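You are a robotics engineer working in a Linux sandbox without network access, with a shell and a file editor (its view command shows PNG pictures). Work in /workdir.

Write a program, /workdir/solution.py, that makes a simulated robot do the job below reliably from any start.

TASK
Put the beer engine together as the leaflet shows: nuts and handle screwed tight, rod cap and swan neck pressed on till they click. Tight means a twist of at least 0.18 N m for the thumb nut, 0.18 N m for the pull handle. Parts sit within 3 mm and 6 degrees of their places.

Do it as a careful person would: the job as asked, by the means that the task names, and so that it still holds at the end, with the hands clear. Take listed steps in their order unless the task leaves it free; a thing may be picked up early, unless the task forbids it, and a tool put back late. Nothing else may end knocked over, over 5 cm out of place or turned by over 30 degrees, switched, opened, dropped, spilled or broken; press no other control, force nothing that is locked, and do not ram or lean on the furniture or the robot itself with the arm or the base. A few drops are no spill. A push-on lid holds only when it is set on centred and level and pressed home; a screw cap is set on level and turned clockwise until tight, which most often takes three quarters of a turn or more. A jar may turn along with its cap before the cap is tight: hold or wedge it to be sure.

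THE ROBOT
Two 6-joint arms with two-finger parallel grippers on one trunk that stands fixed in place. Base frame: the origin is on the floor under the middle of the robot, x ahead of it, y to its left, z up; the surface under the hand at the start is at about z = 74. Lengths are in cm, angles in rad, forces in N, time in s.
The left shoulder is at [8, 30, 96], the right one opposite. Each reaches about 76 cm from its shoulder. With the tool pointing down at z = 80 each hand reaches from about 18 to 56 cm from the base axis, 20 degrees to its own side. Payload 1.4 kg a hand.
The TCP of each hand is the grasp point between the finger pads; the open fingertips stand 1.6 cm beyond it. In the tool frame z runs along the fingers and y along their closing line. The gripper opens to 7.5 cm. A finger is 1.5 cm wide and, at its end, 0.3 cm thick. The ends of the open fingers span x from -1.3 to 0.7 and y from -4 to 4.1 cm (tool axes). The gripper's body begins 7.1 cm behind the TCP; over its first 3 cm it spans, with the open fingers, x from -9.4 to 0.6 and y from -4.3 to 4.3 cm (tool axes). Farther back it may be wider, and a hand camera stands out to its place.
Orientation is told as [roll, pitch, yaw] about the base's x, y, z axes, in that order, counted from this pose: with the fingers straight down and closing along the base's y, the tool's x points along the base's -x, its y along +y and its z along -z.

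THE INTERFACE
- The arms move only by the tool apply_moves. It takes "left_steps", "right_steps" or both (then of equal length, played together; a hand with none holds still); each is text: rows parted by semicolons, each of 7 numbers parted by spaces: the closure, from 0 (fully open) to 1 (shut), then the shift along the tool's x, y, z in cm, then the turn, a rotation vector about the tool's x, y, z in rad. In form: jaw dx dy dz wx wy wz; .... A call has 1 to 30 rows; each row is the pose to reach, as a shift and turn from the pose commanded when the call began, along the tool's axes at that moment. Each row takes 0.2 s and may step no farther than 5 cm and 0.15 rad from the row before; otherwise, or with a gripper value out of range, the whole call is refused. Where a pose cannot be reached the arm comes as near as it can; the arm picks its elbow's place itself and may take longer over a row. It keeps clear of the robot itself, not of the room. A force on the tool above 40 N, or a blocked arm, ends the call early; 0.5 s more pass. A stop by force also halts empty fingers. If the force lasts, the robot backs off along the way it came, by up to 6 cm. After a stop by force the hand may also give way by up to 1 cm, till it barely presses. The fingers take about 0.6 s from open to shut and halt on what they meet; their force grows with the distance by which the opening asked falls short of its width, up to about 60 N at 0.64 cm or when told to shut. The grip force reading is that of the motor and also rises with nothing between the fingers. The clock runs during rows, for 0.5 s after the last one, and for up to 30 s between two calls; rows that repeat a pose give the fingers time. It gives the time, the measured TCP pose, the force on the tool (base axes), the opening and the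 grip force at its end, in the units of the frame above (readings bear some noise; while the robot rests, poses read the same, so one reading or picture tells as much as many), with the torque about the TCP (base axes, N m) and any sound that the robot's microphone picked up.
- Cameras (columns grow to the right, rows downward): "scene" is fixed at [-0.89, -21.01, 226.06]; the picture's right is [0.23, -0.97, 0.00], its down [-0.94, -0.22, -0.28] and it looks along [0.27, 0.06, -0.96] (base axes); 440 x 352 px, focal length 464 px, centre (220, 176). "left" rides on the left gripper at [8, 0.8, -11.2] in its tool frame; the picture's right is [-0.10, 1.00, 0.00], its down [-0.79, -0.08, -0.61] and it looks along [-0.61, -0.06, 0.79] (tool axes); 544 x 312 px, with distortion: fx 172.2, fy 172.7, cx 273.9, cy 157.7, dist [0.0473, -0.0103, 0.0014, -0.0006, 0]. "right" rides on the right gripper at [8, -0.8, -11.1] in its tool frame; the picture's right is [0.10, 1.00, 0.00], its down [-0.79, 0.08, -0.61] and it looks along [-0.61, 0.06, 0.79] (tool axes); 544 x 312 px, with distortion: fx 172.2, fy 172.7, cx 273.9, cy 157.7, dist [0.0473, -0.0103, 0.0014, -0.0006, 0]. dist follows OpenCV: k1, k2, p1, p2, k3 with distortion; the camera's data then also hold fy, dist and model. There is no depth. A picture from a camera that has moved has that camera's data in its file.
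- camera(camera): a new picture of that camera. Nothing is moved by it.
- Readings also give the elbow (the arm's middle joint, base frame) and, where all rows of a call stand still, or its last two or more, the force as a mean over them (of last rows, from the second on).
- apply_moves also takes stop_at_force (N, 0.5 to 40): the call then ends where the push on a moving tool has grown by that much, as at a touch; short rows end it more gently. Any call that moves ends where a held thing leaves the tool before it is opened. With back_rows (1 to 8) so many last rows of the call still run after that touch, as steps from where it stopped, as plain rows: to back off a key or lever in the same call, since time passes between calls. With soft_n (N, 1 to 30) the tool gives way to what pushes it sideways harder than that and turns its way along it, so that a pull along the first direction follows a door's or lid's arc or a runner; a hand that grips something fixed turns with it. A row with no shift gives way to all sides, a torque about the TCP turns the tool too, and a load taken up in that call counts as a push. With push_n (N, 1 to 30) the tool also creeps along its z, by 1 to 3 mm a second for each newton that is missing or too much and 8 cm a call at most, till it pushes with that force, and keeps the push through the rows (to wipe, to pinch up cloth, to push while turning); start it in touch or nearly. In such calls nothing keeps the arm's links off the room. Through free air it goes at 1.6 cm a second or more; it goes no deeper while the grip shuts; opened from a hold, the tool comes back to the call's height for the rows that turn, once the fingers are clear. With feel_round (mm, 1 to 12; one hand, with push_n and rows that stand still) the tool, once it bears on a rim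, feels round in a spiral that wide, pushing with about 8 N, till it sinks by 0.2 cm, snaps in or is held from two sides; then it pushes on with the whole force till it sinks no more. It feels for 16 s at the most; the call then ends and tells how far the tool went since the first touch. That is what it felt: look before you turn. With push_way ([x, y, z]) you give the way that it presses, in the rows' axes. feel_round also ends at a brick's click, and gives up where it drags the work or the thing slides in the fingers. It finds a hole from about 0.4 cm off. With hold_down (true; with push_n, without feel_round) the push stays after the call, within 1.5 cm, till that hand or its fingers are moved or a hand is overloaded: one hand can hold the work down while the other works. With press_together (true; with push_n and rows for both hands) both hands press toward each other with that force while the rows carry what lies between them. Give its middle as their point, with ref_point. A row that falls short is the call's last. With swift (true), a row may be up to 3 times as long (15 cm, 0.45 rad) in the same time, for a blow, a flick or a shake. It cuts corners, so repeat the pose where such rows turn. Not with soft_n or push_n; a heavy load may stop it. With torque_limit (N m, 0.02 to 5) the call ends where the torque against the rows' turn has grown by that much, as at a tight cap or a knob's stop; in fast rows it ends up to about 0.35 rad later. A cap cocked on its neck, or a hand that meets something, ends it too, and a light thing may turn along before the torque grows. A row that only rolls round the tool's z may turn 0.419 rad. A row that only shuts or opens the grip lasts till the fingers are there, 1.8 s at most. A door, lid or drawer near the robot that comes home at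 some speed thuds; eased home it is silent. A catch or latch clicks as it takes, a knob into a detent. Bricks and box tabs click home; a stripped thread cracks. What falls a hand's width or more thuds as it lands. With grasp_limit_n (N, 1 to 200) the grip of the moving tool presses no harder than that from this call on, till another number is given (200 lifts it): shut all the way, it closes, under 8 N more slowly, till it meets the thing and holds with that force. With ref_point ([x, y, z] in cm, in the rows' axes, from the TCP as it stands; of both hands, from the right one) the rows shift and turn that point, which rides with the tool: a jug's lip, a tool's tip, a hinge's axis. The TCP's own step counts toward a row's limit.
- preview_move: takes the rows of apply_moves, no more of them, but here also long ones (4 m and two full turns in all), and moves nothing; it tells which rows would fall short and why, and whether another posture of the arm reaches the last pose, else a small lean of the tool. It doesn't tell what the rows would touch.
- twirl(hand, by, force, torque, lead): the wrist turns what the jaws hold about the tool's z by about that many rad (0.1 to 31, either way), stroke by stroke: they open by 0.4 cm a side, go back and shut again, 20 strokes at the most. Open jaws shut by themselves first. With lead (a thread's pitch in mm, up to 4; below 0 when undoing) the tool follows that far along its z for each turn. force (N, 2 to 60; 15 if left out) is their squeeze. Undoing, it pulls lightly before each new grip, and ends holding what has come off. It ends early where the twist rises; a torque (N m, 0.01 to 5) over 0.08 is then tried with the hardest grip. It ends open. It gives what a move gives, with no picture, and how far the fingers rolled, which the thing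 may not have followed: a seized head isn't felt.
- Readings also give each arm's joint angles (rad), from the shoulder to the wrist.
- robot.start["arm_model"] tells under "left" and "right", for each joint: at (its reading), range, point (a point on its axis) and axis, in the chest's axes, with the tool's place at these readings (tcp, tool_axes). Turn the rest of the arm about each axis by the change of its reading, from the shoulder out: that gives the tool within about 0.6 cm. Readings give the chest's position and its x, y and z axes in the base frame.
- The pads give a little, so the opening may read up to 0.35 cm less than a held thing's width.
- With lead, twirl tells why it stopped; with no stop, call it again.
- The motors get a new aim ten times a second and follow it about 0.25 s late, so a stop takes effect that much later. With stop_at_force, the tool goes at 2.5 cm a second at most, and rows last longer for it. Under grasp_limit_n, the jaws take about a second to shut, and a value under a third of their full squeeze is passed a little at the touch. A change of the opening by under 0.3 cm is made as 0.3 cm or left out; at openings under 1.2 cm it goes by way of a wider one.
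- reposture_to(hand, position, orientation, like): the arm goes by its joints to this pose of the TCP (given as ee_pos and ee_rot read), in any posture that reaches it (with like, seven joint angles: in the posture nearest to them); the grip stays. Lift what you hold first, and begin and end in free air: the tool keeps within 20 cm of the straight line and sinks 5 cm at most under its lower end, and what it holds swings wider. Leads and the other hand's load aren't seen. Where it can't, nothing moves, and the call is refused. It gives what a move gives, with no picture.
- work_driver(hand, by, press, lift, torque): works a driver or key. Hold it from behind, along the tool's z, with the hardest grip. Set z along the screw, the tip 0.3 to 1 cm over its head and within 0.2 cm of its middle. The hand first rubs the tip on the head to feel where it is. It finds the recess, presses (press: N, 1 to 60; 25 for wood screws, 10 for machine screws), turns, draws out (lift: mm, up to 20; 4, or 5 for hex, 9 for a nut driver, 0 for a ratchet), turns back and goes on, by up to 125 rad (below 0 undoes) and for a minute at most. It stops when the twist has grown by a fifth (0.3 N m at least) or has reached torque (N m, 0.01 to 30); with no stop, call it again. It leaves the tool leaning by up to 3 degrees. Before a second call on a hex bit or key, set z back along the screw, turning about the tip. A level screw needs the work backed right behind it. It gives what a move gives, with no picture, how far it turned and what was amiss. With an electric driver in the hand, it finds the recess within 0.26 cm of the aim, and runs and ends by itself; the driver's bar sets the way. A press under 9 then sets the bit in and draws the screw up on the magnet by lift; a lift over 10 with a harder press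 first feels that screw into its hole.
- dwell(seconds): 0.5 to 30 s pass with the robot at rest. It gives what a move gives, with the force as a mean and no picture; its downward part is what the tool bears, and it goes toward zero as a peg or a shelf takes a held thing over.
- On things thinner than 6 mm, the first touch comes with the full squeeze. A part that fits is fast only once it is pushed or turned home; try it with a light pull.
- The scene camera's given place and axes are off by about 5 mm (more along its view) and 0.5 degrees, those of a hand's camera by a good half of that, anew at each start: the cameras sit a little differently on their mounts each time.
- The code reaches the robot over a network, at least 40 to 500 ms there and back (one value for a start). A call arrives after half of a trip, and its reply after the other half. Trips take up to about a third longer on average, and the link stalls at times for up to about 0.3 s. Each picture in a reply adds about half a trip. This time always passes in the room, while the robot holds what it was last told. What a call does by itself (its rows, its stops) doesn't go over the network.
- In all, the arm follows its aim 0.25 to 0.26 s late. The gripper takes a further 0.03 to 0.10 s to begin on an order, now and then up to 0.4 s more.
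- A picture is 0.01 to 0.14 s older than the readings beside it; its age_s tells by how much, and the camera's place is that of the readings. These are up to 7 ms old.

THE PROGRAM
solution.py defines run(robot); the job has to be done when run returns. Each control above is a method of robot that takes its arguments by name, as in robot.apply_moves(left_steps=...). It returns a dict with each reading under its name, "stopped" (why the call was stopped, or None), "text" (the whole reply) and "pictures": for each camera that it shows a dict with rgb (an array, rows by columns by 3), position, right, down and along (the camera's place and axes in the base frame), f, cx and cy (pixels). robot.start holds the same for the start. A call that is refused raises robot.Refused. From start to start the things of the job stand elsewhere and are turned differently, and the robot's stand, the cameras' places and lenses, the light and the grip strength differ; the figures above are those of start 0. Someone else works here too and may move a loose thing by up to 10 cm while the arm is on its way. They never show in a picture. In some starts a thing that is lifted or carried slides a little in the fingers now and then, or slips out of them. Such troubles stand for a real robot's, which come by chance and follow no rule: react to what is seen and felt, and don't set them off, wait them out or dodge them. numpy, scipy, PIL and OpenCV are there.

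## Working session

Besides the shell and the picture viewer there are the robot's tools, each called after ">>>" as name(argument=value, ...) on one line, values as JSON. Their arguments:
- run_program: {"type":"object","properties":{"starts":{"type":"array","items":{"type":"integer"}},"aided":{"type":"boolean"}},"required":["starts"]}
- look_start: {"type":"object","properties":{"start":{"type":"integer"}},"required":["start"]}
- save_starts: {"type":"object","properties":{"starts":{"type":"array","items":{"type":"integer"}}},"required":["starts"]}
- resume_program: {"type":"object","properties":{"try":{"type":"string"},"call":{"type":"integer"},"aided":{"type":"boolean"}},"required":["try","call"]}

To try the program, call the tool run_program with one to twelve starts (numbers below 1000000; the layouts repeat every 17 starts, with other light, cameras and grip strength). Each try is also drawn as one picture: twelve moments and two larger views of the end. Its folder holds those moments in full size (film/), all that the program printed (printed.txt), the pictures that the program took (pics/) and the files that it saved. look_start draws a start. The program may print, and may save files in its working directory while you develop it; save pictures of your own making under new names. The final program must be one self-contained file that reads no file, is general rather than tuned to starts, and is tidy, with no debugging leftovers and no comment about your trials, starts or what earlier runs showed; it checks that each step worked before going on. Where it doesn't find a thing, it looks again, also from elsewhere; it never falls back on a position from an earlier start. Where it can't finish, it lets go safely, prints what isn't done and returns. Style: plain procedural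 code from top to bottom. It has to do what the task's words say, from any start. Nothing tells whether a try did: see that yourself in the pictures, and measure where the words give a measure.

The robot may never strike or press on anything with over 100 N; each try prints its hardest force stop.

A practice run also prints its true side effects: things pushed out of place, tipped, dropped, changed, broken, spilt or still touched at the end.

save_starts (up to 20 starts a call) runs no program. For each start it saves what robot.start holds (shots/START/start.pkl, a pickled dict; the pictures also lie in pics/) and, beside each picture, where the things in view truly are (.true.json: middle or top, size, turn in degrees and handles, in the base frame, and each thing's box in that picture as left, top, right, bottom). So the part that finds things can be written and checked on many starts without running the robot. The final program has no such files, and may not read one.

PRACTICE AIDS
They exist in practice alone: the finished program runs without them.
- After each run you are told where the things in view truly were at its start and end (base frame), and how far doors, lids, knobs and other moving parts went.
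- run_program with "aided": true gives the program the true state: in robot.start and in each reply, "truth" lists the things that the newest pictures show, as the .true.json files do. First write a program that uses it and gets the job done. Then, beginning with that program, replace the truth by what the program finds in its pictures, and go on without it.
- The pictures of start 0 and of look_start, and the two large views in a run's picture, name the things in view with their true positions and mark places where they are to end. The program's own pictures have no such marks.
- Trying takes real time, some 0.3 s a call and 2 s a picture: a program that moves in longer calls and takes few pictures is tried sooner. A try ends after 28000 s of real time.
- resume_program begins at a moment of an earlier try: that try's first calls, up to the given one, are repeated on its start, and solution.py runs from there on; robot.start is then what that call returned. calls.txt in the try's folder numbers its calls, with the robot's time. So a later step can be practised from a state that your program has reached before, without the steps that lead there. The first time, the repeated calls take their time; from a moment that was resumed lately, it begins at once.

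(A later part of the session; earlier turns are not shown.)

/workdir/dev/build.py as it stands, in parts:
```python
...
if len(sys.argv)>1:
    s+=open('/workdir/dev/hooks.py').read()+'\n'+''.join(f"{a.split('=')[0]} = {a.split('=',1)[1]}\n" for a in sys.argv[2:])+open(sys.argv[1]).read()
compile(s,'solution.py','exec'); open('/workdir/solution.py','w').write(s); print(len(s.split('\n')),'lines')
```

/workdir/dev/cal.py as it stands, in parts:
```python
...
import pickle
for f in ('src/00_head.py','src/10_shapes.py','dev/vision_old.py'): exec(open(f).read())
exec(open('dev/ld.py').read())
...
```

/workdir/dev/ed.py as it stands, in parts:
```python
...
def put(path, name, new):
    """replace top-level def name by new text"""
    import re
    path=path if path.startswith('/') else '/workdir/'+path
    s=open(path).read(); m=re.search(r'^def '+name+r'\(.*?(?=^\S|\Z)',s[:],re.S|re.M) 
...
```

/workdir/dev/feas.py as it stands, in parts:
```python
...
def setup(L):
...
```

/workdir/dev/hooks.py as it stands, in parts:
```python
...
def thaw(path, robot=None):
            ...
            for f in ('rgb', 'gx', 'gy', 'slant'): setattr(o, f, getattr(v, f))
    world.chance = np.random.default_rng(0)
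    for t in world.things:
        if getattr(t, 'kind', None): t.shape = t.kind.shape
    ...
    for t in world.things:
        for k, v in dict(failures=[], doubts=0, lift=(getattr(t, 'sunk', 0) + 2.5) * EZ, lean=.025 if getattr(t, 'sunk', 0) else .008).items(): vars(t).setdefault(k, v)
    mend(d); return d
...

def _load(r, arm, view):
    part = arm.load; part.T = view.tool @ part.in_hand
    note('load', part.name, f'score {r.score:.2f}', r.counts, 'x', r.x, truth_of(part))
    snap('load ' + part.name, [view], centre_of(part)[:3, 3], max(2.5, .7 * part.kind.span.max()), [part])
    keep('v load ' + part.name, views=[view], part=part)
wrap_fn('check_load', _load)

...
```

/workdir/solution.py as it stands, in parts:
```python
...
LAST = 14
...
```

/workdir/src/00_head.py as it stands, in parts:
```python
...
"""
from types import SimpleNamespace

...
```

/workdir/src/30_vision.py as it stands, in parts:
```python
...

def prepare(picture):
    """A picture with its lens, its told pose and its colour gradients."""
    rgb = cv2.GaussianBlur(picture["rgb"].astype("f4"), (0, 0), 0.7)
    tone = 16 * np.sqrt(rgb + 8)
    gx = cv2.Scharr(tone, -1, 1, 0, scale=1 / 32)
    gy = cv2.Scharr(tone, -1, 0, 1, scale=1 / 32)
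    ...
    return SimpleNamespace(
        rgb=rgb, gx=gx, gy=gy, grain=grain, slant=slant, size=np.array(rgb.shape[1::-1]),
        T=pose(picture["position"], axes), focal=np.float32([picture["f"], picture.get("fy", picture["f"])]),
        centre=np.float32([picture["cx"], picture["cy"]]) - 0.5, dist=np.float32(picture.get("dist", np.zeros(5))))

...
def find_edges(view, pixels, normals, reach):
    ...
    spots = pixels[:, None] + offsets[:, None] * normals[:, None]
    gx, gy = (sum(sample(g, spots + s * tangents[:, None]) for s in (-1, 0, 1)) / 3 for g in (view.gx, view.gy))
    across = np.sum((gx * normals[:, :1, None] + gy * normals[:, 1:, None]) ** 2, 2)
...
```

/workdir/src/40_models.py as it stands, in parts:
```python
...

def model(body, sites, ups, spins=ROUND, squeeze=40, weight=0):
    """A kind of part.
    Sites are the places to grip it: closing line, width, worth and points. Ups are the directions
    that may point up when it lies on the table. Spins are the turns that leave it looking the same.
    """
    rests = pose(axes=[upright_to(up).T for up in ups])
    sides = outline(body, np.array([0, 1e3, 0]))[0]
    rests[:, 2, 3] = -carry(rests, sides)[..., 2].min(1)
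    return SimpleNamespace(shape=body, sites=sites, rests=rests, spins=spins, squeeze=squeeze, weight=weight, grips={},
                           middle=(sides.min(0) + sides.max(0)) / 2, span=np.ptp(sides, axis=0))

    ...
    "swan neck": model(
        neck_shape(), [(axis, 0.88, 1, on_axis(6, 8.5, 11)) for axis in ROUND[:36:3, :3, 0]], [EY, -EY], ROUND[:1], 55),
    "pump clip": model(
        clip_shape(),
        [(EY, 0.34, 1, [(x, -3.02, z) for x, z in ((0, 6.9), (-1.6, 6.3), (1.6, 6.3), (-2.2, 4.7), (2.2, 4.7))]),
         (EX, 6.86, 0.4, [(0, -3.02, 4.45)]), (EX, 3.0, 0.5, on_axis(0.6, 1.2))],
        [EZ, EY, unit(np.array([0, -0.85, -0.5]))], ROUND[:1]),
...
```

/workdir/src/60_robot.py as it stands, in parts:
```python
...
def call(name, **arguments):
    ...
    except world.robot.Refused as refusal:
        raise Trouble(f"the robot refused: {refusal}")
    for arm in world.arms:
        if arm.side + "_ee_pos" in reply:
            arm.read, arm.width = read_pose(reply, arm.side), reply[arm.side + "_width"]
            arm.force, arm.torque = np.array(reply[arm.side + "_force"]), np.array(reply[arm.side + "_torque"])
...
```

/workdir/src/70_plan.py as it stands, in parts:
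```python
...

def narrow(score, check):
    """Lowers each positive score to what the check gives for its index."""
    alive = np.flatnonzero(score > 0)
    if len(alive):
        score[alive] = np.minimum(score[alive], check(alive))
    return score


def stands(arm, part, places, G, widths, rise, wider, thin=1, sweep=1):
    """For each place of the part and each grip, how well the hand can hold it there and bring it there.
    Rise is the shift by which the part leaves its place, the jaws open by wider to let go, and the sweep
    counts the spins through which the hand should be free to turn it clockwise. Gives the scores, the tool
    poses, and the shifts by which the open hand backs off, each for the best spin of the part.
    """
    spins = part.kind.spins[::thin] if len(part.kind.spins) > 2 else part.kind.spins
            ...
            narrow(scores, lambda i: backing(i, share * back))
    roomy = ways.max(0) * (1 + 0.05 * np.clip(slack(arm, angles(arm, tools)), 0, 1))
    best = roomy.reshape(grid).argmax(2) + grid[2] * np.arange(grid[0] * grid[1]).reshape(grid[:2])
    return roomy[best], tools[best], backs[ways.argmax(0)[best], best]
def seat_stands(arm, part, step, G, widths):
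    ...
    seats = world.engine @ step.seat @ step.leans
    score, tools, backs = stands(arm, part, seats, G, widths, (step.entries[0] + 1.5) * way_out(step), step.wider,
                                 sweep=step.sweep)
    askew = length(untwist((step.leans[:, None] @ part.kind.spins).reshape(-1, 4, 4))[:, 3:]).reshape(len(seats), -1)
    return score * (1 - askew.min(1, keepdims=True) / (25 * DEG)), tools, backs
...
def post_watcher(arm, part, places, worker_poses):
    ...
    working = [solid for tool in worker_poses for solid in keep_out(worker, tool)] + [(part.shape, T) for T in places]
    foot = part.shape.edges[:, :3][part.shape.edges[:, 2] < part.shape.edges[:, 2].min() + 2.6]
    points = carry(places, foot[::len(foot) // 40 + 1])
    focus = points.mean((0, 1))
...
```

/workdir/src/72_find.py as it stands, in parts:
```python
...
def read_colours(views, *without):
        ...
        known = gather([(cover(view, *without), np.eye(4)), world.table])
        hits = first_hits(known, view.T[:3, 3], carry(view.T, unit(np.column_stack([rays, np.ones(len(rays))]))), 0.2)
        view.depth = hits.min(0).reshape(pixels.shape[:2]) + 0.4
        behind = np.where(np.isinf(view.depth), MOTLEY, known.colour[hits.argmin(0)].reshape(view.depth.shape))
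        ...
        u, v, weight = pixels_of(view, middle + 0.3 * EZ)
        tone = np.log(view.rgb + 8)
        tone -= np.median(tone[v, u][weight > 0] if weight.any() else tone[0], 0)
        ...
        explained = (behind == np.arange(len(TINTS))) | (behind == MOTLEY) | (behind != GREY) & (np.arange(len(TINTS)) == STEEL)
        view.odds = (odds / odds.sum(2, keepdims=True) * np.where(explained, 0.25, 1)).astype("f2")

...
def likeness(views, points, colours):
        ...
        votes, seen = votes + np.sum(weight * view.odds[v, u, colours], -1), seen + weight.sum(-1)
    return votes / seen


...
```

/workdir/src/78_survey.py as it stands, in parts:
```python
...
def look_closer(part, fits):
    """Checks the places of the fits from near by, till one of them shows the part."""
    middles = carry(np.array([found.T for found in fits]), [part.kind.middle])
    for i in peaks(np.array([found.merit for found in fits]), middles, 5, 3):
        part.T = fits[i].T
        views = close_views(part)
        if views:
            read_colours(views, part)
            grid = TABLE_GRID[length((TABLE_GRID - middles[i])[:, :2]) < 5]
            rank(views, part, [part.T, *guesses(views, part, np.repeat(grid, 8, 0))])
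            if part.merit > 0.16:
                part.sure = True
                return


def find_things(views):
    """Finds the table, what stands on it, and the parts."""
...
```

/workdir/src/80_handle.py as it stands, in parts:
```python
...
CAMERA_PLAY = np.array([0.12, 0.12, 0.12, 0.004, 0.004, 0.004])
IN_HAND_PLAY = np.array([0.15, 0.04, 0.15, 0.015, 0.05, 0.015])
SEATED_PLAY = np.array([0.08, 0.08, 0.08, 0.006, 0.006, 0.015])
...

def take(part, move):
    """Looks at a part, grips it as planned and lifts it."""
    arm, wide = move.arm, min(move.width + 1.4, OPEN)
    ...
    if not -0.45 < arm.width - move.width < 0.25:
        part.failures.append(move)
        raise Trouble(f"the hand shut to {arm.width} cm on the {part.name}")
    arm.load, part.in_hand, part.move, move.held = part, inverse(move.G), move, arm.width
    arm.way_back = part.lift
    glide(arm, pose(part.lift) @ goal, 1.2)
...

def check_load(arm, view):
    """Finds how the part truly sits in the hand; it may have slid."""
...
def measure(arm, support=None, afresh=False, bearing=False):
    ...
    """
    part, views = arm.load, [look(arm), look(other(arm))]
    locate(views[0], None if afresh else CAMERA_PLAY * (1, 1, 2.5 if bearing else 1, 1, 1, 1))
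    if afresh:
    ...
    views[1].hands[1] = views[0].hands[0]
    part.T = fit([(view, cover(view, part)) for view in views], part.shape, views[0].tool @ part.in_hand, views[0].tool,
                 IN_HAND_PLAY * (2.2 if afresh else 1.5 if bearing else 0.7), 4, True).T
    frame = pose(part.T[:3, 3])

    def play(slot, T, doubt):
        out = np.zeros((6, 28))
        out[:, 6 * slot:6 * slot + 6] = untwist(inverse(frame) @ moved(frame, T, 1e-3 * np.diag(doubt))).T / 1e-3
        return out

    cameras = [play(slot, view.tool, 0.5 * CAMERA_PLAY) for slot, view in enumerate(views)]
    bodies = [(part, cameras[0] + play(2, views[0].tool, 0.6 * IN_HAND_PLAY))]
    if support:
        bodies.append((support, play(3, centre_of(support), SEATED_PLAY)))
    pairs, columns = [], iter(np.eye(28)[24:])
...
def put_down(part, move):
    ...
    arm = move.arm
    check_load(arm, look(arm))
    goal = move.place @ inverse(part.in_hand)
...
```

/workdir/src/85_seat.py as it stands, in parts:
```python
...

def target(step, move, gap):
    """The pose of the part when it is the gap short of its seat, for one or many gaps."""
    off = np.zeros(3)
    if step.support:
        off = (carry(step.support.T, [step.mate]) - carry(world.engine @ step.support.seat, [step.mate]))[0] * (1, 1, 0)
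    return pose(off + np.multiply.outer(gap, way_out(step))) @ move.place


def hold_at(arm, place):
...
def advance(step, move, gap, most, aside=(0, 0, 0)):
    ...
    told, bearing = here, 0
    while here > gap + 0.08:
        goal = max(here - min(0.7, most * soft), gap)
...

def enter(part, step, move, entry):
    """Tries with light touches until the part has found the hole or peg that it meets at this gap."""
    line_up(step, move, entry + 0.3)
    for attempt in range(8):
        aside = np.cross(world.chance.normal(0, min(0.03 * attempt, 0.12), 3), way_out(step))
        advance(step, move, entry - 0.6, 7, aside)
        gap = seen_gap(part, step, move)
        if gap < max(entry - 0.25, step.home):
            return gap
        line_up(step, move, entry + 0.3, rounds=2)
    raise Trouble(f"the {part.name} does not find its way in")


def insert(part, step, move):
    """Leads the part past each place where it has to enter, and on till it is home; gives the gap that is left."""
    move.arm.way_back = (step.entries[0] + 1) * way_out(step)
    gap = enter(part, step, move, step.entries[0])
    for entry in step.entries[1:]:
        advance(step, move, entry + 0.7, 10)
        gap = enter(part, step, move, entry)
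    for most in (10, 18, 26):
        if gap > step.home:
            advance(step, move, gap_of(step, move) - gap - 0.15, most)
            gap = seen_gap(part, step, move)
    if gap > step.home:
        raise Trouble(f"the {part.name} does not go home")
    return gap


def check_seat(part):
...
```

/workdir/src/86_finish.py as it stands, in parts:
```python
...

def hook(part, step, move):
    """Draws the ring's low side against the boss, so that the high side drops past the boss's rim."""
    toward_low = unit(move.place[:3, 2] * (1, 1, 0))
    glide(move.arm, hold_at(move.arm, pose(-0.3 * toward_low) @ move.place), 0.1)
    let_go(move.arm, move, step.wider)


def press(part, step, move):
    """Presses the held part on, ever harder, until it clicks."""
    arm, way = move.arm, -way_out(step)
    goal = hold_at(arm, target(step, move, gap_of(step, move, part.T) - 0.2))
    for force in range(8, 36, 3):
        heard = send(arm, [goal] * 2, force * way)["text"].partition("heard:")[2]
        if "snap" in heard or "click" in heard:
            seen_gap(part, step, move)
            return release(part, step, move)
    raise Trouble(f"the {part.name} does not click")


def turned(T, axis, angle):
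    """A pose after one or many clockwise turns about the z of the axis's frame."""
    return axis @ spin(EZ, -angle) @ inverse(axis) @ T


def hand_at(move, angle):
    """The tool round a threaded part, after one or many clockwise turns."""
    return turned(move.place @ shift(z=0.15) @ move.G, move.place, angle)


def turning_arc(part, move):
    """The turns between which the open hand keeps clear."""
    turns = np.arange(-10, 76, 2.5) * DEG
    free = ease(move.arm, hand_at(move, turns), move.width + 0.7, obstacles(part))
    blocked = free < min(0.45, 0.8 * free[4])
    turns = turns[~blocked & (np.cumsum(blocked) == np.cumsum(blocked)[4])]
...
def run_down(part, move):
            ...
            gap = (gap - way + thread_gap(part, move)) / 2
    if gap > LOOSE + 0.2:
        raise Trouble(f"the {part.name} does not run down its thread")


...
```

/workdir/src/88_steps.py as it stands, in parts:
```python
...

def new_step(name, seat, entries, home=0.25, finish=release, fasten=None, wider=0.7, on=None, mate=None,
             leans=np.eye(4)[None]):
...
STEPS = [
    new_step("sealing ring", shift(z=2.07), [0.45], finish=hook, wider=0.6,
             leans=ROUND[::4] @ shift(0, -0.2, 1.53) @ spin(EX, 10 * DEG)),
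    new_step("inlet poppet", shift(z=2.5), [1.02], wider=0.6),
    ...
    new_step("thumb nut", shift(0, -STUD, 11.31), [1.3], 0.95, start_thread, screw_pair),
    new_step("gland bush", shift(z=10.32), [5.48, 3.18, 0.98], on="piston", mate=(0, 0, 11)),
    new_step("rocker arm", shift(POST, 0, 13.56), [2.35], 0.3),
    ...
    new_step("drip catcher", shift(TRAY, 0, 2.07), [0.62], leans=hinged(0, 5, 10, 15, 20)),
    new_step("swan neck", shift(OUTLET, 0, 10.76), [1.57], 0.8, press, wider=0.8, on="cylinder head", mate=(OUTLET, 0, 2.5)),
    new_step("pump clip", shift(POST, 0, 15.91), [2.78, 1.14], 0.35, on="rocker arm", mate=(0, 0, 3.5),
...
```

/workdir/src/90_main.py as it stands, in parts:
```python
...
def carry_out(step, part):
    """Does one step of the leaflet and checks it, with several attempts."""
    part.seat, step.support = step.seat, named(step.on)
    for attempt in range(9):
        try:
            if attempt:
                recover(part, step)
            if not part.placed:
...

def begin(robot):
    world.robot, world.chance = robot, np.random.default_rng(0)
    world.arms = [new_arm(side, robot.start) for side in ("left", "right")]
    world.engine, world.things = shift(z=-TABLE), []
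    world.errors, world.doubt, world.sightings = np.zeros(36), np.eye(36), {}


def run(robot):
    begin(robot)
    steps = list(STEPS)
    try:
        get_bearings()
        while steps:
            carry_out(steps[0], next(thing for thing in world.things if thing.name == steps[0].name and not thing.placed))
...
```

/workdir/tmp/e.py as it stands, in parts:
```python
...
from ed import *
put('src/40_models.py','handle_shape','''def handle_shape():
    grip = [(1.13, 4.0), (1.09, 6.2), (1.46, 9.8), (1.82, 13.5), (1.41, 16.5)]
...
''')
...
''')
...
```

```bash
cd /workdir && cp -r src tmp/src_before_fix && cat > tmp/e1.py <<'E'
exec(open('/workdir/dev/ed.py').read())
# ---- memory
sub('src/30_vision.py','''    rgb = cv2.GaussianBlur(picture["rgb"].astype("f4"), (0, 0), 0.7)
    tone = 16 * np.sqrt(rgb + 8)
''','''    tone = 16 * np.sqrt(smoothed(picture["rgb"]))
''')
sub('src/30_vision.py','def prepare(picture):','''def smoothed(rgb):
    return cv2.GaussianBlur(rgb.astype("f4"), (0, 0), 0.7) + 8


def prepare(picture):''')
sub('src/30_vision.py','''        rgb=rgb, gx=gx, gy=gy, grain=grain, slant=slant, size=np.array(rgb.shape[1::-1]),
        T=pose(picture["position"], axes), focal=np.float32([picture["f"], picture.get("fy", picture["f"])]),
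        centre=np.float32([picture["cx"], picture["cy"]]) - 0.5, dist=np.float32(picture.get("dist", np.zeros(5))))''',
'''        rgb=picture["rgb"], gx=np.int16(64 * gx), gy=np.int16(64 * gy), grain=grain, slant=slant,
        size=np.array(tone.shape[1::-1]), T=pose(picture["position"], axes),
        focal=np.float32([picture["f"], picture.get("fy", picture["f"])]),
        centre=np.float32([picture["cx"], picture["cy"]]) - 0.5, dist=np.float32(picture.get("dist", np.zeros(5))))''')
sub('src/30_vision.py','(sum(sample(g, spots + s * tangents[:, None]) for s in (-1, 0, 1)) / 3 for g','(sum(sample(g, spots + s * tangents[:, None]) / 192 for s in (-1, 0, 1)) for g')
sub('src/72_find.py','''        hits = first_hits(known, view.T[:3, 3], carry(view.T, unit(np.column_stack([rays, np.ones(len(rays))]))), 0.2)
''','''        rays = carry(view.T, unit(np.column_stack([rays, np.ones(len(rays))])))
        hits = np.hstack([first_hits(known, view.T[:3, 3], some, 0.2) for some in np.array_split(rays, 20)])
''')
sub('src/72_find.py','tone = np.log(view.rgb + 8)','tone = np.log(smoothed(view.rgb))')
sub('src/72_find.py','np.where(explained, 0.25, 1)).astype("f2")','(255 - 191 * explained.astype("f4")) + 0.5).astype("u1")')
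sub('src/72_find.py','    return votes / seen\n','    return votes / seen / 255\n')
put('src/70_plan.py','narrow','''
def narrow(score, check):
    """Lowers each positive score to what the check gives for its index."""
    alive = np.flatnonzero(score > 0)
    for first in range(0, len(alive), 2000):
        some = alive[first:first + 2000]
        score[some] = np.minimum(score[some], check(some))
''')
# ---- wrist lever
sub('src/70_plan.py','def stands(arm, part, places, G, widths, rise, wider, thin=1, sweep=1):','def stands(arm, part, places, G, widths, rise, wider, thin=1, sweep=1, pressed=False):')
sub('src/70_plan.py','''    counts the spins through which the hand should be free to turn it clockwise. Gives the scores, the tool
    poses, and the shifts by which the open hand backs off, each for the best spin of the part.
''','''    counts the spins through which the hand should be free to turn it clockwise. A part that is pressed on wants
    a short lever on the weak wrist. Gives the scores, the tool poses, and the shifts by which the open hand
    backs off, each for the best spin of the part.
''')
sub('src/70_plan.py','''    roomy = ways.max(0) * (1 + 0.05 * np.clip(slack(arm, angles(arm, tools)), 0, 1))
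''','''    roomy = 1.05 * ways.max(0)
    narrow(roomy, lambda i: roomy[i] * (0.95 + 0.05 * np.clip(slack(arm, angles(arm, tools[i])), 0, 1)))
    if pressed:
        narrow(roomy, lambda i: roomy[i] * (0.01 / np.abs(wind_up(arm, angles(arm, tools[i]), EZ)).max(1)) ** 2)
''')
sub('src/70_plan.py','''    score, tools, backs = stands(arm, part, seats, G, widths, (step.entries[0] + 1.5) * way_out(step), step.wider,
                                 sweep=step.sweep)
''','''    score, tools, backs = (np.concatenate(column) for column in zip(*(
        stands(arm, part, seat[None], G, widths, (step.entries[0] + 1.5) * way_out(step), step.wider, 1, step.sweep, step.pressed)
        for seat in seats)))
''')
sub('src/70_plan.py','''    foot = part.shape.edges[:, :3][part.shape.edges[:, 2] < part.shape.edges[:, 2].min() + 2.6]
''','''    edges = part.shape.edges[:, :3]
    foot = edges[(edges[:, 2] < edges[:, 2].min() + 2.6) | (length(edges[:, :2]) > 5)]
''')
# ---- clicks
sub('src/00_head.py','from types import','import re\nfrom types import')
sub('src/60_robot.py','''        raise Trouble(f"the robot refused: {refusal}")
''','''        raise Trouble(f"the robot refused: {refusal}")
    for sound in re.findall("snap|click|pop", reply.get("text", "").partition("heard:")[2]):
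        world.clicked = sound != "pop"
''')
# ---- models
sub('src/40_models.py','def model(body, sites, ups, spins=ROUND, squeeze=40, weight=0):','def model(body, sites, ups, spins=ROUND, squeeze=40, weight=0, roll=0):')
sub('src/40_models.py','''Spins are the turns that leave it looking the same.
''','''Spins are the turns that leave it looking the same.
    Roll is the angle by which it may turn about its own axis between the fingers.
''')
sub('src/40_models.py','''weight=weight, grips={},
                           middle''','''weight=weight, roll=roll,
                           grips={}, middle''')
sub('src/40_models.py','''        neck_shape(), [(axis, 0.88, 1, on_axis(6, 8.5, 11)) for axis in ROUND[:36:3, :3, 0]], [EY, -EY], ROUND[:1], 55),''',
'''        neck_shape(),
        [(axis, 0.88, worth, on_axis(z)) for axis in ROUND[:36:3, :3, 0] for z, worth in ((6, 1), (8.5, 0.9), (11, 0.5))],
        [EY, -EY], ROUND[:1], 55, roll=0.05),''')
sub('src/40_models.py','(EX, 6.86, 0.4,','(EX, 6.86, 0.1,')
# ---- in hand
sub('src/80_handle.py','IN_HAND_PLAY = np.array([0.15, 0.04, 0.15, 0.015, 0.05, 0.015])','SLID_PLAY = np.array([0.45, 0.08, 0.45, 0.03, 0.15, 0.03])')
sub('src/80_handle.py','''        part.failures.append(move)
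''','')
put('src/80_handle.py','check_load','''
def grip_play(part):
    """How a held part may sit off its place in the hand; a small one is hardly turned by its weight."""
    lever = length(carry(part.in_hand, part.shape.edges[:, :3])[:, ::2]).max()
    roll = untwist(part.in_hand @ spin(EZ, part.kind.roll) @ inverse(part.in_hand))
    return np.linalg.cholesky(np.diag([0.15, 0.04, 0.15, 0.012, 0.005 * (lever + 1), 0.012]) ** 2 + np.outer(roll, roll))


def find_in_hand(part, views, give, expected):
    """Fits the held part to views. It is taken to have slid only where that suits them clearly better."""
    sights, tool = [(view, cover(view, part)) for view in views], views[0].tool
    found = fit(sights, part.shape, tool @ part.in_hand, tool, give * grip_play(part), 4, True)
    if found.score < expected:
        slid = fit(sights, part.shape, tool @ part.in_hand, tool, SLID_PLAY, 8, True)
        found = slid if slid.score > found.score + 0.11 / len(views) else found
    part.T, part.in_hand, part.score = found.T, inverse(tool) @ found.T, found.score
    return found


def check_grip(arm):
    if not holds(arm):
        raise Trouble(f"the {arm.load.name} slipped out of the hand")


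def check_load(arm):
    """Finds how the part truly sits in the hand."""
    check_grip(arm)
    find_in_hand(arm.load, [look(arm)], 1, 0.25)
''')
sub('src/80_handle.py','''    part, views = arm.load, [look(arm), look(other(arm))]
''','''    check_grip(arm)
    part, views = arm.load, [look(arm), look(other(arm))]
''')
sub('src/80_handle.py','''    part.T = fit([(view, cover(view, part)) for view in views], part.shape, views[0].tool @ part.in_hand, views[0].tool,
                 IN_HAND_PLAY * (2.2 if afresh else 1.5 if bearing else 0.7), 4, True).T
''','''    find_in_hand(part, views, 1.4 if afresh or bearing else 0.7, 1 if afresh else 0.8 * part.score)
''')
sub('src/80_handle.py','moved(frame, T, 1e-3 * np.diag(doubt))','moved(frame, T, 1e-3 * doubt.T)')
sub('src/80_handle.py','view.tool, 0.5 * CAMERA_PLAY)','view.tool, 0.5 * np.diag(CAMERA_PLAY))')
sub('src/80_handle.py','0.6 * IN_HAND_PLAY','0.6 * grip_play(part)')
sub('src/80_handle.py','centre_of(support), SEATED_PLAY)','centre_of(support), np.diag(SEATED_PLAY))')
sub('src/80_handle.py','check_load(arm, look(arm))','check_load(arm)')
sub('src/85_seat.py','check_load(arm, look(arm))','check_load(arm)',9)
# ---- enter
put('src/85_seat.py','target','''
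def target(step, move, gap):
    """The pose of the part when it is the gap short of its seat, for one or many gaps."""
    off = np.zeros(3)
    if step.support and np.max(gap) > step.guided:
        off = (carry(step.support.T, [step.mate]) - carry(world.engine @ step.support.seat, [step.mate]))[0] * (1, 1, 0)
    return pose(off + np.multiply.outer(gap, way_out(step))) @ move.place
''')
put('src/85_seat.py','enter','''
def enter(part, step, move, entry):
    """Tries with light touches until the part has found the hole or peg that it meets at this gap."""
    line_up(step, move, entry + 0.3)
    for attempt in range(8):
        aside = np.cross(world.chance.normal(0, min(0.03 * attempt, 0.12), 3), way_out(step))
        for most in (7 + attempt / 2, 14):
            advance(step, move, max(entry - 1, -0.15) - 0.04 * (most - 7), most, aside)
            gap = seen_gap(part, step, move)
            if gap < max(entry - 0.5, step.home) or world.clicked:
                return gap
            if gap > entry - 0.25:
                break
        line_up(step, move, entry + 0.3, rounds=2)
    raise Trouble(f"the {part.name} does not find its way in")
''')
put('src/85_seat.py','insert','''
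def insert(part, step, move):
    """Leads the part past each place where it has to enter, and on till it is home; gives the gap that is left."""
    move.arm.way_back = (step.entries[0] + 1) * way_out(step)
    gap = enter(part, step, move, step.entries[0])
    for entry in step.entries[1:]:
        advance(step, move, entry + 0.7, 10)
        gap = enter(part, step, move, entry)
    for most in (10, 18, 26):
        if not world.clicked and (gap > step.home or most == 10 and step.finish is release):
            advance(step, move, gap_of(step, move) - max(gap, 0) - 0.03 * most, most)
            gap = seen_gap(part, step, move)
    if gap > step.home + 0.5 * step.pressed and not world.clicked:
        raise Trouble(f"the {part.name} does not go home")
    return gap
''')
sub('src/85_seat.py','    while here > gap + 0.08:','    while here > gap + 0.08 and not world.clicked:')
# ---- ring, press
put('src/86_finish.py','hook','''
def hook(part, step, move):
    """Draws the ring's low side against the boss, lowers its high side past the boss's rim and lets it fall."""
    arm, drawn = move.arm, pose(-0.28 * unit(move.place[:3, 2] * (1, 1, 0))) @ move.place
    level = pose(drawn[:3, 3] - 0.3 * EZ, upright_to(drawn[:3, 2]).T @ drawn[:3, :3])
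    tools = hold_at(arm, between(drawn, level, np.linspace(0, 0.85, 6)))
    free = np.cumprod(ease(arm, shift(z=0.6) @ tools, move.width + step.wider, obstacles()) > 0)
    send(arm, np.concatenate([straight(now(arm), tools[0], 0.1), tools[:free.sum()]]))
    let_go(arm, move, step.wider)


def tamp(part):
    """Taps the ring's high side down with the shut fingertips for as long as it sits askew on the boss."""
    arm, seat = part.move.arm, world.engine @ part.seat
    aside, swing, tilt = (a.ravel() * DEG for a in np.meshgrid(range(-40, 41, 10), range(0, 360, 15), range(10, 70, 5)))
    for attempt in range(5):
        part.T = seat
        off = inverse(seat) @ check_seat(part).T
        if off[2, 3] < 0.3 and off[2, 2] > np.cos(6 * DEG) or length(off[:2, 3]) > 0.8:
            return
        tools = (seat @ spin(EZ, np.arctan2(off[0, 2], -off[1, 2]) + aside)
                 @ pose(np.outer(2.68 + 0.2 * np.abs(np.cos(swing)), EY) + (1.1 - 0.1 * attempt) * EZ)
                 @ spin(EZ, swing) @ spin(EY, -tilt) @ pose(axes=DOWN) @ shift(-0.47, 0, -1.55))
        score = np.min([ease(arm, shift(z=up) @ tools, 0.4 * up, obstacles(part), 0.35) for up in (0.1, 1, 2)], 0)
        tool = tools[np.argmax(score * np.cos(aside) ** 2 * (1.5 + np.abs(np.cos(swing))))]
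        if score.max() <= 0:
            raise Trouble("the ring's high side is out of reach")
        travel(arm, shift(z=2) @ tool, 0)
        arm.way_back = 2 * EZ
        glide(arm, shift(z=1.4) @ tool, 0.3)
        settle(arm, shift(z=1.4) @ tool)
        glide(arm, tool, 0.2)
        back_off(arm)
''')
put('src/86_finish.py','press','''
def press(part, step, move):
    """Presses the held part on, ever harder, until it clicks. The wrist may give out at the hardest pushes."""
    arm, way = move.arm, -way_out(step)
    goal = hold_at(arm, target(step, move, gap_of(step, move, part.T) - 0.2))
    for force in range(11, 39, 3):
        if not world.clicked:
            with suppress(Trouble):
                send(arm, [goal] * 2, force * way)
    if not world.clicked:
        raise Trouble(f"the {part.name} does not click")
    seen_gap(part, step, move)
    release(part, step, move)
''')
sub('src/00_head.py','from types import','from contextlib import suppress\nfrom types import')
sub('src/86_finish.py','''    if gap > LOOSE + 0.2:
''','''    if gap > LOOSE + 0.2:
        part.doubts += 1
''')
put('src/88_steps.py','new_step','''
def new_step(name, seat, entries, home=0.25, finish=release, fasten=None, wider=0.7, on=None, mate=None, guided=-9,
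             leans=np.eye(4)[None]):
    """A step puts a part on its seat, a pose in the engine frame, coming in along the seat's z.

    Entries are the distances from the seat at which it has to find a hole or a peg, and it is home when
    it is that near. Where it goes onto another part, the mate is the point of that part which it meets,
    and which guides it down to the given distance.
    """
    return SimpleNamespace(name=name, seat=seat, entries=entries, home=home, finish=finish, fasten=fasten, wider=wider,
                           on=on, mate=mate, guided=guided, leans=leans, pressed=finish is press,
                           sweep=16 if finish is start_thread else 1)
''')
sub('src/88_steps.py','''finish=hook, wider=0.6,
             leans=ROUND[::4] @ shift(0, -0.2, 1.53) @ spin(EX, 10 * DEG)),''','''0.3, hook, tamp, wider=0.9,
             leans=ROUND[::4] @ shift(0, -0.2, 1.45) @ spin(EX, 7 * DEG)),''')
sub('src/88_steps.py','mate=(0, 0, 11)),','mate=(0, 0, 11), guided=1.8),')
sub('src/88_steps.py','[1.57], 0.8, press','[1.57], 0.3, press')
# ---- finding again
sub('src/90_main.py','''        take(part, move)
''','''        part.failures.append(move)
        take(part, move)
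        part.failures.pop()
''')
put('src/90_main.py','recover','''
def find_at_seat(part, step):
    """The best fit, in pictures from near by, of a part that is on its seat or stuck on its way there."""
    part.T = world.engine @ step.seat
    views = close_views(part)
    for view in views:
        locate(view, CAMERA_PLAY, part)
    read_colours(views, part)
    places = pose(np.outer(np.arange(0, step.entries[0] + 0.8, 0.6), way_out(step))) @ part.T
    straight_on, askew = (examine(views, part, places, (0.12, 0.12, 0.2, lean, lean, 0.04))[0] for lean in (0.02, 0.12))
    return askew if askew.score > straight_on.score + 0.06 else straight_on


def find_again(part, step):
    """Looks for a part that no hand holds: at its seat if it was last near there, and then all over the table."""
    calibrate()
    last, seat, part.placed = part.T, world.engine @ step.seat, False
    found = find_at_seat(part, step) if length((last - seat)[:3, 3]) < step.entries[0] + 3 else SimpleNamespace(merit=0)
    if found.merit < 0.25:
        views = survey(table_views)
        learn_from(views)
        read_colours(views, part)
        look_closer(part, rank(views, part, [*guesses(views, part)] + [last] * (not found.merit)))
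        if part.sure and part.merit > 1.3 * found.merit:
            if length((part.T - last)[:3, 3]) > 1.5:
                part.failures, part.lift, part.doubts = [], 2.5 * EZ, 0
            return
    if found.merit < 0.1:
        part.T = last
        raise Trouble(f"the {part.name} is not in sight")
    off = inverse(seat) @ found.T
    started = length(off[:2, 3]) < 0.6 and off[2, 3] < 1.2 and off[2, 2] > np.cos(9 * DEG) and part.doubts < 2
    part.placed = started if step.finish is start_thread else is_home(part, step, found) and world.clicked >= step.pressed
    part.T, part.sure, part.lift, part.lean = found.T, True, (step.entries[0] + 1.5 - off[2, 3]) * way_out(step), 0.04


def recover(part, step):
    """After a mishap, draws the hands back. A part in the hand gets a second try; any other is looked for."""
    for arm in world.arms:
        if arm.load and world.clicked:
            let_go(arm, part.move, step.wider)
        free_hand(arm)
    if any(arm.load for arm in world.arms):
        part.failures.append(part.move)
        if sum(move is part.move for move in part.failures) > 1:
            lay_aside(part, part.move)
    else:
        for arm in world.arms:
            park(arm)
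        find_again(part, step)
''')
sub('src/90_main.py','''    part.seat, step.support = step.seat, named(step.on)
''','''    part.seat, step.support, world.clicked = step.seat, named(step.on), False
''')
sub('src/90_main.py','            if attempt:\n','            if attempt or not part.sure:\n')
put('src/90_main.py','begin','''
def begin(robot):
    """Sets up the arms' records and surveys the table, again from elsewhere if something is not found."""
    world.robot, world.chance = robot, np.random.default_rng(0)
    world.arms = [new_arm(side, robot.start) for side in ("left", "right")]
    for _ in range(3):
        try:
            return get_bearings()
        except Trouble as trouble:
            print(f"survey: {trouble}")
    raise Trouble("the things were not found")
''')
sub('src/90_main.py','''    begin(robot)
    steps = list(STEPS)
    try:
        get_bearings()
''','''    steps = list(STEPS)
    try:
        begin(robot)
''')
sub('src/78_survey.py','''    middles = carry(np.array([found.T for found in fits]), [part.kind.middle])
''','''    middles, best = carry(np.array([found.T for found in fits]), [part.kind.middle]), (0, part.T)
''')
sub('src/78_survey.py','''        if views:
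            read_colours(views, part)
            grid = TABLE_GRID[length((TABLE_GRID - middles[i])[:, :2]) < 5]
            rank(views, part, [part.T, *guesses(views, part, np.repeat(grid, 8, 0))])
            if part.merit > 0.16:
                part.sure = True
                return
''','''        read_colours(views, part)
        grid = TABLE_GRID[length((TABLE_GRID - middles[i])[:, :2]) < 5]
        if views and len(grid):
            rank(views, part, [part.T, *guesses(views, part, np.repeat(grid, 8, 0))])
            best = max(best, (part.merit, part.T), key=lambda entry: entry[0])
        if best[0] > 0.24:
            break
    (part.merit, part.T), part.sure = best, best[0] > 0.15
''')
sub('src/78_survey.py','till one of them shows the part."""','till one of them clearly shows the part."""')
# ---- dev
sub('dev/hooks.py','''def _load(r, arm, view):
    part = arm.load; part.T = view.tool @ part.in_hand
''','''def _load(r, part, views, *a):
    view = views[0]
    if len(views) > 1: return
''')
sub('dev/hooks.py',"wrap_fn('check_load', _load)","wrap_fn('find_in_hand', _load)")
sub('dev/hooks.py',"dict(failures=[], doubts=0,","dict(failures=[], doubts=0, sure=True, score=.3,")
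sub('dev/hooks.py',"    world.chance = np.random.default_rng(0)\n","    vars(world).setdefault('chance', np.random.default_rng(0)); vars(world).setdefault('clicked', False); vars(world).setdefault('table', table_top((17, -76), (100, 76)))\n")
E
python3 tmp/e1.py && cat > dev/m_run.py <<'E'
# dev main: RESUME=None or checkpoint glob
import builtins, resource
def print(*a, **k):
    if 'file' in k: return builtins.print(*a, **k)
    note('PRINT', *a); builtins.print(DEV.n, *[str(x)[:70] for x in a])
def rss(): return resource.getrusage(0).ru_maxrss // 1000, round(time.process_time())
def found_line(th):
    ts = DEV.truth.get(th.name) or [t for k, v in DEV.truth.items() if th.name in k for t in v]
    c = centre_of(th)[:3, 3] if th.kind else th.T[:3, 3]; e = ''
    if ts and th.name != 'leaflet':
        t = min(ts, key=lambda t: length((t['centre'] - c)[:2])); e = f"err {(c - t['centre']).round(1)} true tilt {t['tilt']} yaw {t['yaw']}"
    return f"{th.name} {c.round(1)} tilt {np.degrees(np.arccos(np.clip(th.T[2,2],-1,1))):.0f} yaw {np.degrees(heading(th.T)):.0f} merit {getattr(th,'merit',0):.2f} sure {th.sure} {e}"
_find_things = find_things
def find_things(views):
    keep('survey', views=views); _find_things(views)
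    for th in world.things: note('FOUND', found_line(th))
def _rank(r, views, part, poses):
    note('rank', len(views), found_line(part), [round(f.merit, 2) for f in r])
    if len(views) < 5:
        keep('v close ' + part.name, views=views, part=part); snap('close ' + part.name, views, centre_of(part)[:3, 3], max(3, .7 * part.kind.span.max()), [part])
    elif len(views) < 16: keep('resurvey', views=views, part=part)
wrap_fn('rank', _rank)
wrap_fn('find_at_seat', lambda r, part, step: note('ATSEAT', part.name, eng(r.T), f'score {r.score:.2f} merit {r.merit:.2f}', truth_of(part)))
wrap_fn('find_again', lambda r, part, step: note('AGAIN', found_line(part), 'placed', part.placed))
wrap_fn('find_large', lambda r, views, name, body: note('LARGE', name, f'{r.score:.2f}', r.T[:3, 3], round(np.degrees(heading(r.T)))))
_recover = recover
def recover(part, step):
    keep('trouble', k=[s is step for s in STEPS].index(True), part=part); _recover(part, step)
_insert = insert
def insert(part, step, move):
    k = [s is step for s in STEPS].index(True)
    keep(f'brought {k}', k=k, part=part); gap = _insert(part, step, move); note('SEATED', part.name, round(gap, 2), eng(part.T)); return gap
def run(robot):
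    try:
        first = 0
        if robot.start['t'] > 0:
            d = thaw(glob.glob('/workdir/runs/' + RESUME)[0], robot); first = d.get('k', 13)
            if 'part' in d:
                part, step = d['part'], STEPS[first]; part.sure = 'trouble' not in RESUME
                carry_out(step, part); first += 1
        else:
            keep_truth(robot.start); begin(robot)
            note('calibrated', len(world.sightings), 'engine', world.engine[:3, 3], np.degrees(heading(world.engine)), [(np.degrees(a.offsets), a.base[:3, 3]) for a in world.arms])
        for k in range(first, LAST + 1):
            keep(f'before {k}', k=k); note('STEP', k, STEPS[k].name, rss())
            carry_out(STEPS[k], next(t for t in world.things if t.name == STEPS[k].name and not t.placed))
        print('done')
    except Trouble as e:
        print('STOP', e)
    except Exception:
        note(traceback.format_exc()); builtins.print(traceback.format_exc().strip().split("\n")[-1][:150]); return
    clear_hands()
E
python3 dev/build.py dev/m_run.py RESUME=None LAST=3; cat dev/feas.py; cat dev/lib.py | head -20; df -h /workdir | tail -1
```

```text
2576 lines
# feas.py layouts(comma|all) steps(comma|all)
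exec(open('/workdir/dev/lib.py').read())
note=lambda *a: None
def setup(L):
    s=pickle.load(open(f'/workdir/shots/{L}/start.pkl','rb'))
    world.arms=[new_arm(side,s) for side in ('left','right')]
    world.engine=pose((*BOSS[L],74))@spin(EZ,-90*DEG)
    tr={}
    for c in ('scene','left','right'):
        d=json.load(open(f'/workdir/shots/{L}/pics/000_{c}.true.json')); d=d['things'] if isinstance(d,dict) else d
        for t in d: tr[t['name'],tuple(t['centre'])]=t
    world.things=things_of(list(tr.values()))
def brief(m):
    T=inverse(world.engine)@m.place@m.G
    return f"{m.arm.side[0]}{m.score:.2f}t{np.degrees(np.arccos(np.clip(-T[2,2],-1,1))):.0f}"+(f"a{np.degrees(np.arctan2(-T[0,2],T[1,2])):.0f}w{m.width}" if VERB else '')
if __name__=='__main__':
  Ls=range(17) if sys.argv[1]=='all' else map(int,sys.argv[1].split(',')); Ks=range(15) if sys.argv[2]=='all' else list(map(int,sys.argv[2].split(','))); VERB=len(Ks)<6
  for L in Ls:
    setup(L); out=[]; t0=time.time()
    for k,step in enumerate(STEPS):
        part=[t for t in world.things if t.name==step.name and not t.placed][0]
        if k in Ks:
            txt=[]
            try:
                for n in range(4):
                    m=plan_move(part,step); txt.append(brief(m))
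                    if m.final: break
                    part.T=m.place; part.lift=2.5*EZ
            except Trouble: txt.append('NONE')
            out.append(f'{k}:'+'>'.join(txt))
        part.placed=True; part.T=world.engine@step.seat
    print(L,' '.join(out),f'{time.time()-t0:.0f}s',flush=True)
# offline: src + hooks
import glob,pickle,json,time,sys
for f in sorted(glob.glob('/workdir/src/*.py')): exec(compile(open(f).read(),f,'exec'))
exec(open('/workdir/dev/hooks.py').read())
note=lambda *a: print(*a)
keep=lambda *a,**k: None
def mosaic(ims,cols,out='/workdir/tmp/a.png'):
    h=max(i.shape[0] for i in ims);w=max(i.shape[1] for i in ims)
    ims=[cv2.copyMakeBorder(i,0,h-i.shape[0],0,w-i.shape[1],0) for i in ims]
    while len(ims)%cols: ims.append(np.zeros_like(ims[0]))
    cv2.imwrite(out,np.vstack([np.hstack(ims[i:i+cols]) for i in range(0,len(ims),cols)]))
/dev/vda        252G  3.1G   79G   4% /
```

```bash
cd /workdir && cat > tmp/e2.py <<'E'
exec(open('/workdir/dev/ed.py').read())
sub('src/90_main.py','''    started = length(off[:2, 3]) < 0.6 and off[2, 3] < 1.2 and off[2, 2] > np.cos(9 * DEG) and part.doubts < 2
    part.placed = started if step.finish is start_thread else is_home(part, step, found) and world.clicked >= step.pressed
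''','''    caught = length(off[:2, 3]) < 0.6 and off[2, 3] < 1.2 and (off[2, 2] > np.cos(9 * DEG) or step.fasten is tamp)
    part.placed = caught and part.doubts < 2 if step.fasten else is_home(part, step, found) and world.clicked >= step.pressed
''')
sub('src/86_finish.py','''        glide(arm, tool, 0.2)
        back_off(arm)
''','''        glide(arm, tool, 0.2)
        back_off(arm)
    part.doubts += 1
''')
E
python3 tmp/e2.py; export OMP_NUM_THREADS=1; (/usr/bin/time -f "%M KB" python3 dev/feas.py 0,1,2,3,4,5,6,7,8 0,9,12,13 > tmp/o1.txt 2>&1 &  /usr/bin/time -f "%M KB" python3 dev/feas.py 9,10,11,12,13,14,15,16 0,9,12,13 > tmp/o2.txt 2>&1; wait); cat tmp/o1.txt tmp/o2.txt
```

```text
bash: line 113: /usr/bin/time: No such file or directory
bash: line 113: /usr/bin/time: No such file or directory
```

```bash
cd /workdir && echo "  import resource; print('rss',resource.getrusage(0).ru_maxrss//1000)" >> dev/feas.py; export OMP_NUM_THREADS=1; (python3 dev/feas.py 0,1,2,3,4,5,6,7,8 0,9,12,13 > tmp/o1.txt 2>&1 &  python3 dev/feas.py 9,10,11,12,13,14,15,16 0,9,12,13 > tmp/o2.txt 2>&1; wait); cat tmp/o1.txt tmp/o2.txt
```

```text
0 0:r0.34t50a-49w0.53 9:r0.88t25a20w1.84 12:r1.06t50a75w0.88 13:r0.61t50a84w0.34 4s
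1 0:l0.13t51a-101w0.53 9:l0.92t25a-15w1.84 12:l1.07t55a45w0.88 13:r0.55t10a-40w0.34>l1.04t65a-90w0.34 5s
2 0:l0.34t51a-101w0.53 9:l0.90t25a-15w1.84 12:l1.06t55a60w0.88 13:r0.55t10a-60w0.34>r1.06t60a90w0.34 5s
3 0:l0.34t50a-49w0.53 9:l0.86t40a-15w1.84 12:l1.08t60a30w0.88 13:r0.27t10a-80w0.34>l0.51t70a-86w0.34 3s
4 0:l0.35t50a-49w0.53 9:l0.88t50a10w1.84 12:l1.07t60a30w0.88 13:r0.15t35a-10w6.86>r1.06t65a90w0.34 4s
5 0:r0.12t57a-25w0.53 9:r0.83t50a-10w1.84 12:l0.94t70a30w0.88 13:r0.64t70a86w0.34 2s
6 0:l0.34t50a-49w0.53 9:l0.87t40a-30w1.84 12:l1.07t60a30w0.88 13:r0.38t30a82w0.34 3s
7 0:l0.22t50a-49w0.53 9:r0.88t40a35w1.84 12:l1.07t60a30w0.88 13:r1.03t60a90w0.34 3s
8 0:r0.02t50a15w0.53>l0.15t42a-52w0.53 9:l0.86t40a-30w1.84 12:l1.08t60a30w0.88 13:l0.92t70a-87w0.34 3s
rss 158
9 0:l0.15t61a-41w0.53 9:r0.78t50a60w1.84 12:l1.05t70a30w0.88 13:r0.41t70a86w0.34 4s
10 0:l0.35t50a-49w0.53 9:l0.88t50a-65w1.84 12:l1.06t60a30w0.88 13:r1.05t50a90w0.34 3s
11 0:r0.34t50a-49w0.53 9:r0.91t25a20w1.84 12:l1.05t70a15w0.88 13:r0.29t65a-60w0.34>r0.59t40a83w0.34 4s
12 0:l0.22t50a-49w0.53 9:l0.87t40a-40w1.84 12:l1.07t60a30w0.88 13:r1.06t55a90w0.34 3s
13 0:l0.32t53a-100w0.53 9:l0.89t40a-30w1.84 12:l1.07t55a45w0.88 13:r0.61t40a89w0.34 3s
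14 0:l0.34t50a-49w0.53 9:l0.87t40a-30w1.84 12:l1.07t60a30w0.88 13:r0.20t55a60w0.34>l0.56t70a-86w0.34 3s
15 0:r0.31t53a-40w0.53 9:r0.88t40a25w1.84 12:r0.92t55a60w0.88 13:r0.08t65a-0w6.86 2s
16 0:r0.32t53a-40w0.53 9:r0.88t40a10w1.84 12:r0.97t55a60w0.88 13:r0.04t30a100w0.34>r0.08t40a-0w6.86 3s
rss 156
```

```bash
cd /workdir && cat src/20_arm.py && cat > tmp/t1.py <<'E'
import sys; sys.argv=['x']
s=open('/workdir/dev/feas.py').read().split("if __name__")[0]; exec(s)
for L in (1,3,11):
    setup(L)
    for k,step in enumerate(STEPS):
        part=[t for t in world.things if t.name==step.name and not t.placed][0]
        if k in (9,12):
            m=plan_move(part,step); q=angles(m.arm,(m.place@m.G)[None]); print(L,k,step.pressed,q,wind_up(m.arm,q,EZ)*STIFFNESS,m.G[:3,3])
        part.placed=True; part.T=world.engine@step.seat
for run,ns in (('038_start1',(761,762,763,798,840,903,971)),('038_start3',(1101,1271,1273)),('038_start5',(899,))):
    M={int(l.split()[0]):np.array(l.split(),float) for l in open('runs/'+run+'/moves.txt')}
    for n in ns:
        m=M[n]; arm=world.arms[int(m[1])]; q=m[16:22][None]
        print(n,(wind_up(arm,q,EZ)*STIFFNESS)[0,3:].round(3),'torque',(wind_up(arm,q,m[22:25])*STIFFNESS)[0,3:],'dq',(m[10:16]-m[16:22])[3:],m[22:28])
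E
python3 tmp/t1.py
```

```text
# ---------------------------------------------------------------- the arms' kinematics

SIDE = {"left": 1, "right": -1}
UPPER, FORE, WRIST, HAND, CRANK, ELBOW = 26.4, 25.226, 7.4, 16.62, 4.4, 0.24
DOWN = np.diag([-1.0, 1, -1])
JOINT_AXES = (EZ, EY, EY, EY, -EX, EZ)


def joints(hand, T):
    """Joint angles for one or many tool poses, all counted as on the right arm; NaN out of reach."""
    x, y, z = T[..., :3, 0], T[..., :3, 1], T[..., :3, 2]
    wrist = T[..., :3, 3] - CRANK * x - HAND * z - (6, 30 * SIDE[hand], 96)
    swing = np.arctan2(wrist[..., 1], wrist[..., 0])
    outward = np.stack([np.cos(swing), np.sin(swing), 0 * swing], -1)
    dip = np.arctan2(np.sum(z * outward, -1), z[..., 2]) % (2 * np.pi)
    lean = np.arcsin(np.clip(np.sum(z * np.cross(EZ, outward), -1), -1, 1))
    far, high = length(wrist[..., :2]) - 2 - WRIST * np.sin(dip), wrist[..., 2] - WRIST * np.cos(dip)
    cos = (far ** 2 + high ** 2 - UPPER ** 2 - FORE ** 2) / (2 * UPPER * FORE)
    bend = np.arccos(np.where(np.abs(cos) <= 1, cos, np.nan))
    lift = np.arctan2(far, high) - np.arctan2(FORE * np.sin(bend), UPPER + FORE * cos)
    below = outward * np.cos(dip)[..., None] - np.multiply.outer(np.sin(dip), EZ)
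    roll = np.arctan2(-np.sum(y * below, -1), np.sum(x * below, -1))
    return np.stack([swing, lift, bend + ELBOW, dip - lift - bend - ELBOW, lean, roll], -1)


def links(hand, q):
    """The frames after each joint, and last the tool's, for one or many sets of joint angles."""
    forearm = FORE * np.array([-np.sin(ELBOW), 0, np.cos(ELBOW)])
    offsets = [(6, 30 * SIDE[hand], 96), (2, 0, 0), (0, 0, UPPER), forearm, (0, 0, WRIST), (0, 0, 0)]
    frames, T = [], np.eye(4)
    for offset, axis, angle in zip(offsets, JOINT_AXES, np.moveaxis(q, -1, 0)):
        T = T @ pose(offset) @ spin(axis, angle)
        frames.append(T)
    return frames + [T @ shift(CRANK, 0, HAND)]
1 9 True [[-0.29  0.6   1.35  0.76  0.01 -0.03]] [[ 0.   -0.46 -0.31 -0.06  0.   -0.  ]] [-0.58  0.    2.1 ]
1 12 True [[-0.44  0.51  1.62  0.56  0.88 -1.01]] [[ 0.   -0.44 -0.31 -0.07  0.09  0.  ]] [ 0.71 -0.71  6.58]
3 9 True [[-0.38  0.92  0.89  0.63  0.08 -0.09]] [[ 0.   -0.58 -0.37 -0.12  0.01  0.  ]] [-0.82  0.    1.92]
3 12 True [[-0.48  0.85  1.15  0.39  0.82 -0.67]] [[ 0.   -0.56 -0.36 -0.12  0.08  0.  ]] [ 0.35 -0.61  6.18]
11 9 True [[ 0.32  0.85  0.93  0.93  0.01 -0.03]] [[ 0.   -0.51 -0.31 -0.06  0.    0.  ]] [-0.58  0.    2.1 ]
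11 12 True [[-0.86  1.07  0.87  0.34  1.01 -0.62]] [[ 0.   -0.6  -0.37 -0.12  0.08  0.  ]] [ 0.29 -1.08  6.3 ]
761 [-0.17  0.01 -0.  ] torque [-3.33  0.16 -0.05] dq [ 0.3  -0.02  0.  ] [ 4.1  -0.9  15.5  -0.01 -0.48  0.  ]
762 [-0.17  0.01 -0.  ] torque [-3.75  0.31 -0.03] dq [ 0.34 -0.02  0.01] [ 5.4  -0.3  17.   -0.02 -0.6  -0.01]
763 [-0.16  0.02 -0.  ] torque [-5.04  0.25 -0.08] dq [ 0.37 -0.03  0.01] [12.   -1.5  17.7  -0.01 -0.47  0.  ]
798 [-0.16  0.02 -0.  ] torque [-3.47  0.23 -0.05] dq [ 0.32 -0.02  0.  ] [ 5.3  -0.7  15.4  -0.06 -0.7  -0.01]
840 [-0.23  0.   -0.  ] torque [-4.05  0.13  0.01] dq [0.33 0.01 0.  ] [ 2.2   0.4  17.   -0.08 -0.24  0.01]
903 [-0.22 -0.    0.  ] torque [-4.34  0.03  0.03] dq [ 0.35 -0.01 -0.01] [15.7  18.1   7.9   0.16 -0.01  0.02]
971 [-0.11  0.06  0.  ] torque [-1.54  1.42  0.11] dq [ 0.17 -0.1   0.01] [-2.    1.4  19.   -0.09 -0.5  -0.13]
1101 [-0.15  0.01  0.  ] torque [-2.18  0.28  0.07] dq [ 0.2  -0.01  0.  ] [-1.2   1.4  16.3  -0.06 -0.11 -0.07]
1271 [-0.17  0.03  0.  ] torque [-2.27  0.51  0.05] dq [ 0.21 -0.03  0.  ] [-2.8   0.6  16.6  -0.08 -0.12 -0.02]
1273 [-0.16  0.03  0.  ] torque [-2.72  0.55  0.05] dq [ 0.29 -0.04  0.01] [-2.3   0.3  19.1  -0.24 -0.81 -0.04]
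899 [-0.14 -0.    0.  ] torque [-3.7  -0.07  0.01] dq [ 0.27  0.   -0.  ] [ 5.1   2.2  18.2   0.09 -0.05  0.02]
```

```bash
cd /workdir && python3 dev/lg.py 38:3 1281 1400 | cut -c1-200 | head -40; python3 dev/sn.py 38:3 1281 1330 "" 0.6
```

```text
== 038_start3
1281 CHECK swan neck [-4.63 . 10.72] z[-.4 -.4] yaw-.1 sc [.39 .34] e-t [.31 .45 -.06] tt 0 z [84.8, 101.3]
1281 STEP 13 pump clip
1281 PLAN pump clip right score .33 final True width 6.86 tilt 65 az -0 G [-. -4.1 4.85]
1283 sight .53 [88] stand [-.13 .03 .08] e-t [.05 -.01 .] tt 0 z [74.0, 82.4]
1285 sight .56 [133] stand [-.12 .04 .08] e-t [.05 -.02 .] tt 0 z [74.0, 82.4]
1287 sight .42 [127] stand [-.15 .01 .1] e-t [-.04 -.11 .] tt 0 z [74.0, 82.4]
1290 PRINT pump clip: the hand shut to .34 cm on the pump clip
1320 engine seen left None
1320 engine seen left None
1320 engine seen left None
1320 engine seen left None
1320 TRUE {'name': 'pump clip', 'centre': [38.8, -33.5, 78.2], 'size': [7.0, 4.7, 8.4], 'yaw': 45.0, 'tilt': 0, 'foot_top_z': [74.0, 82.4]}
SystemError: stub cannot
4 (720, 1440, 3)
```

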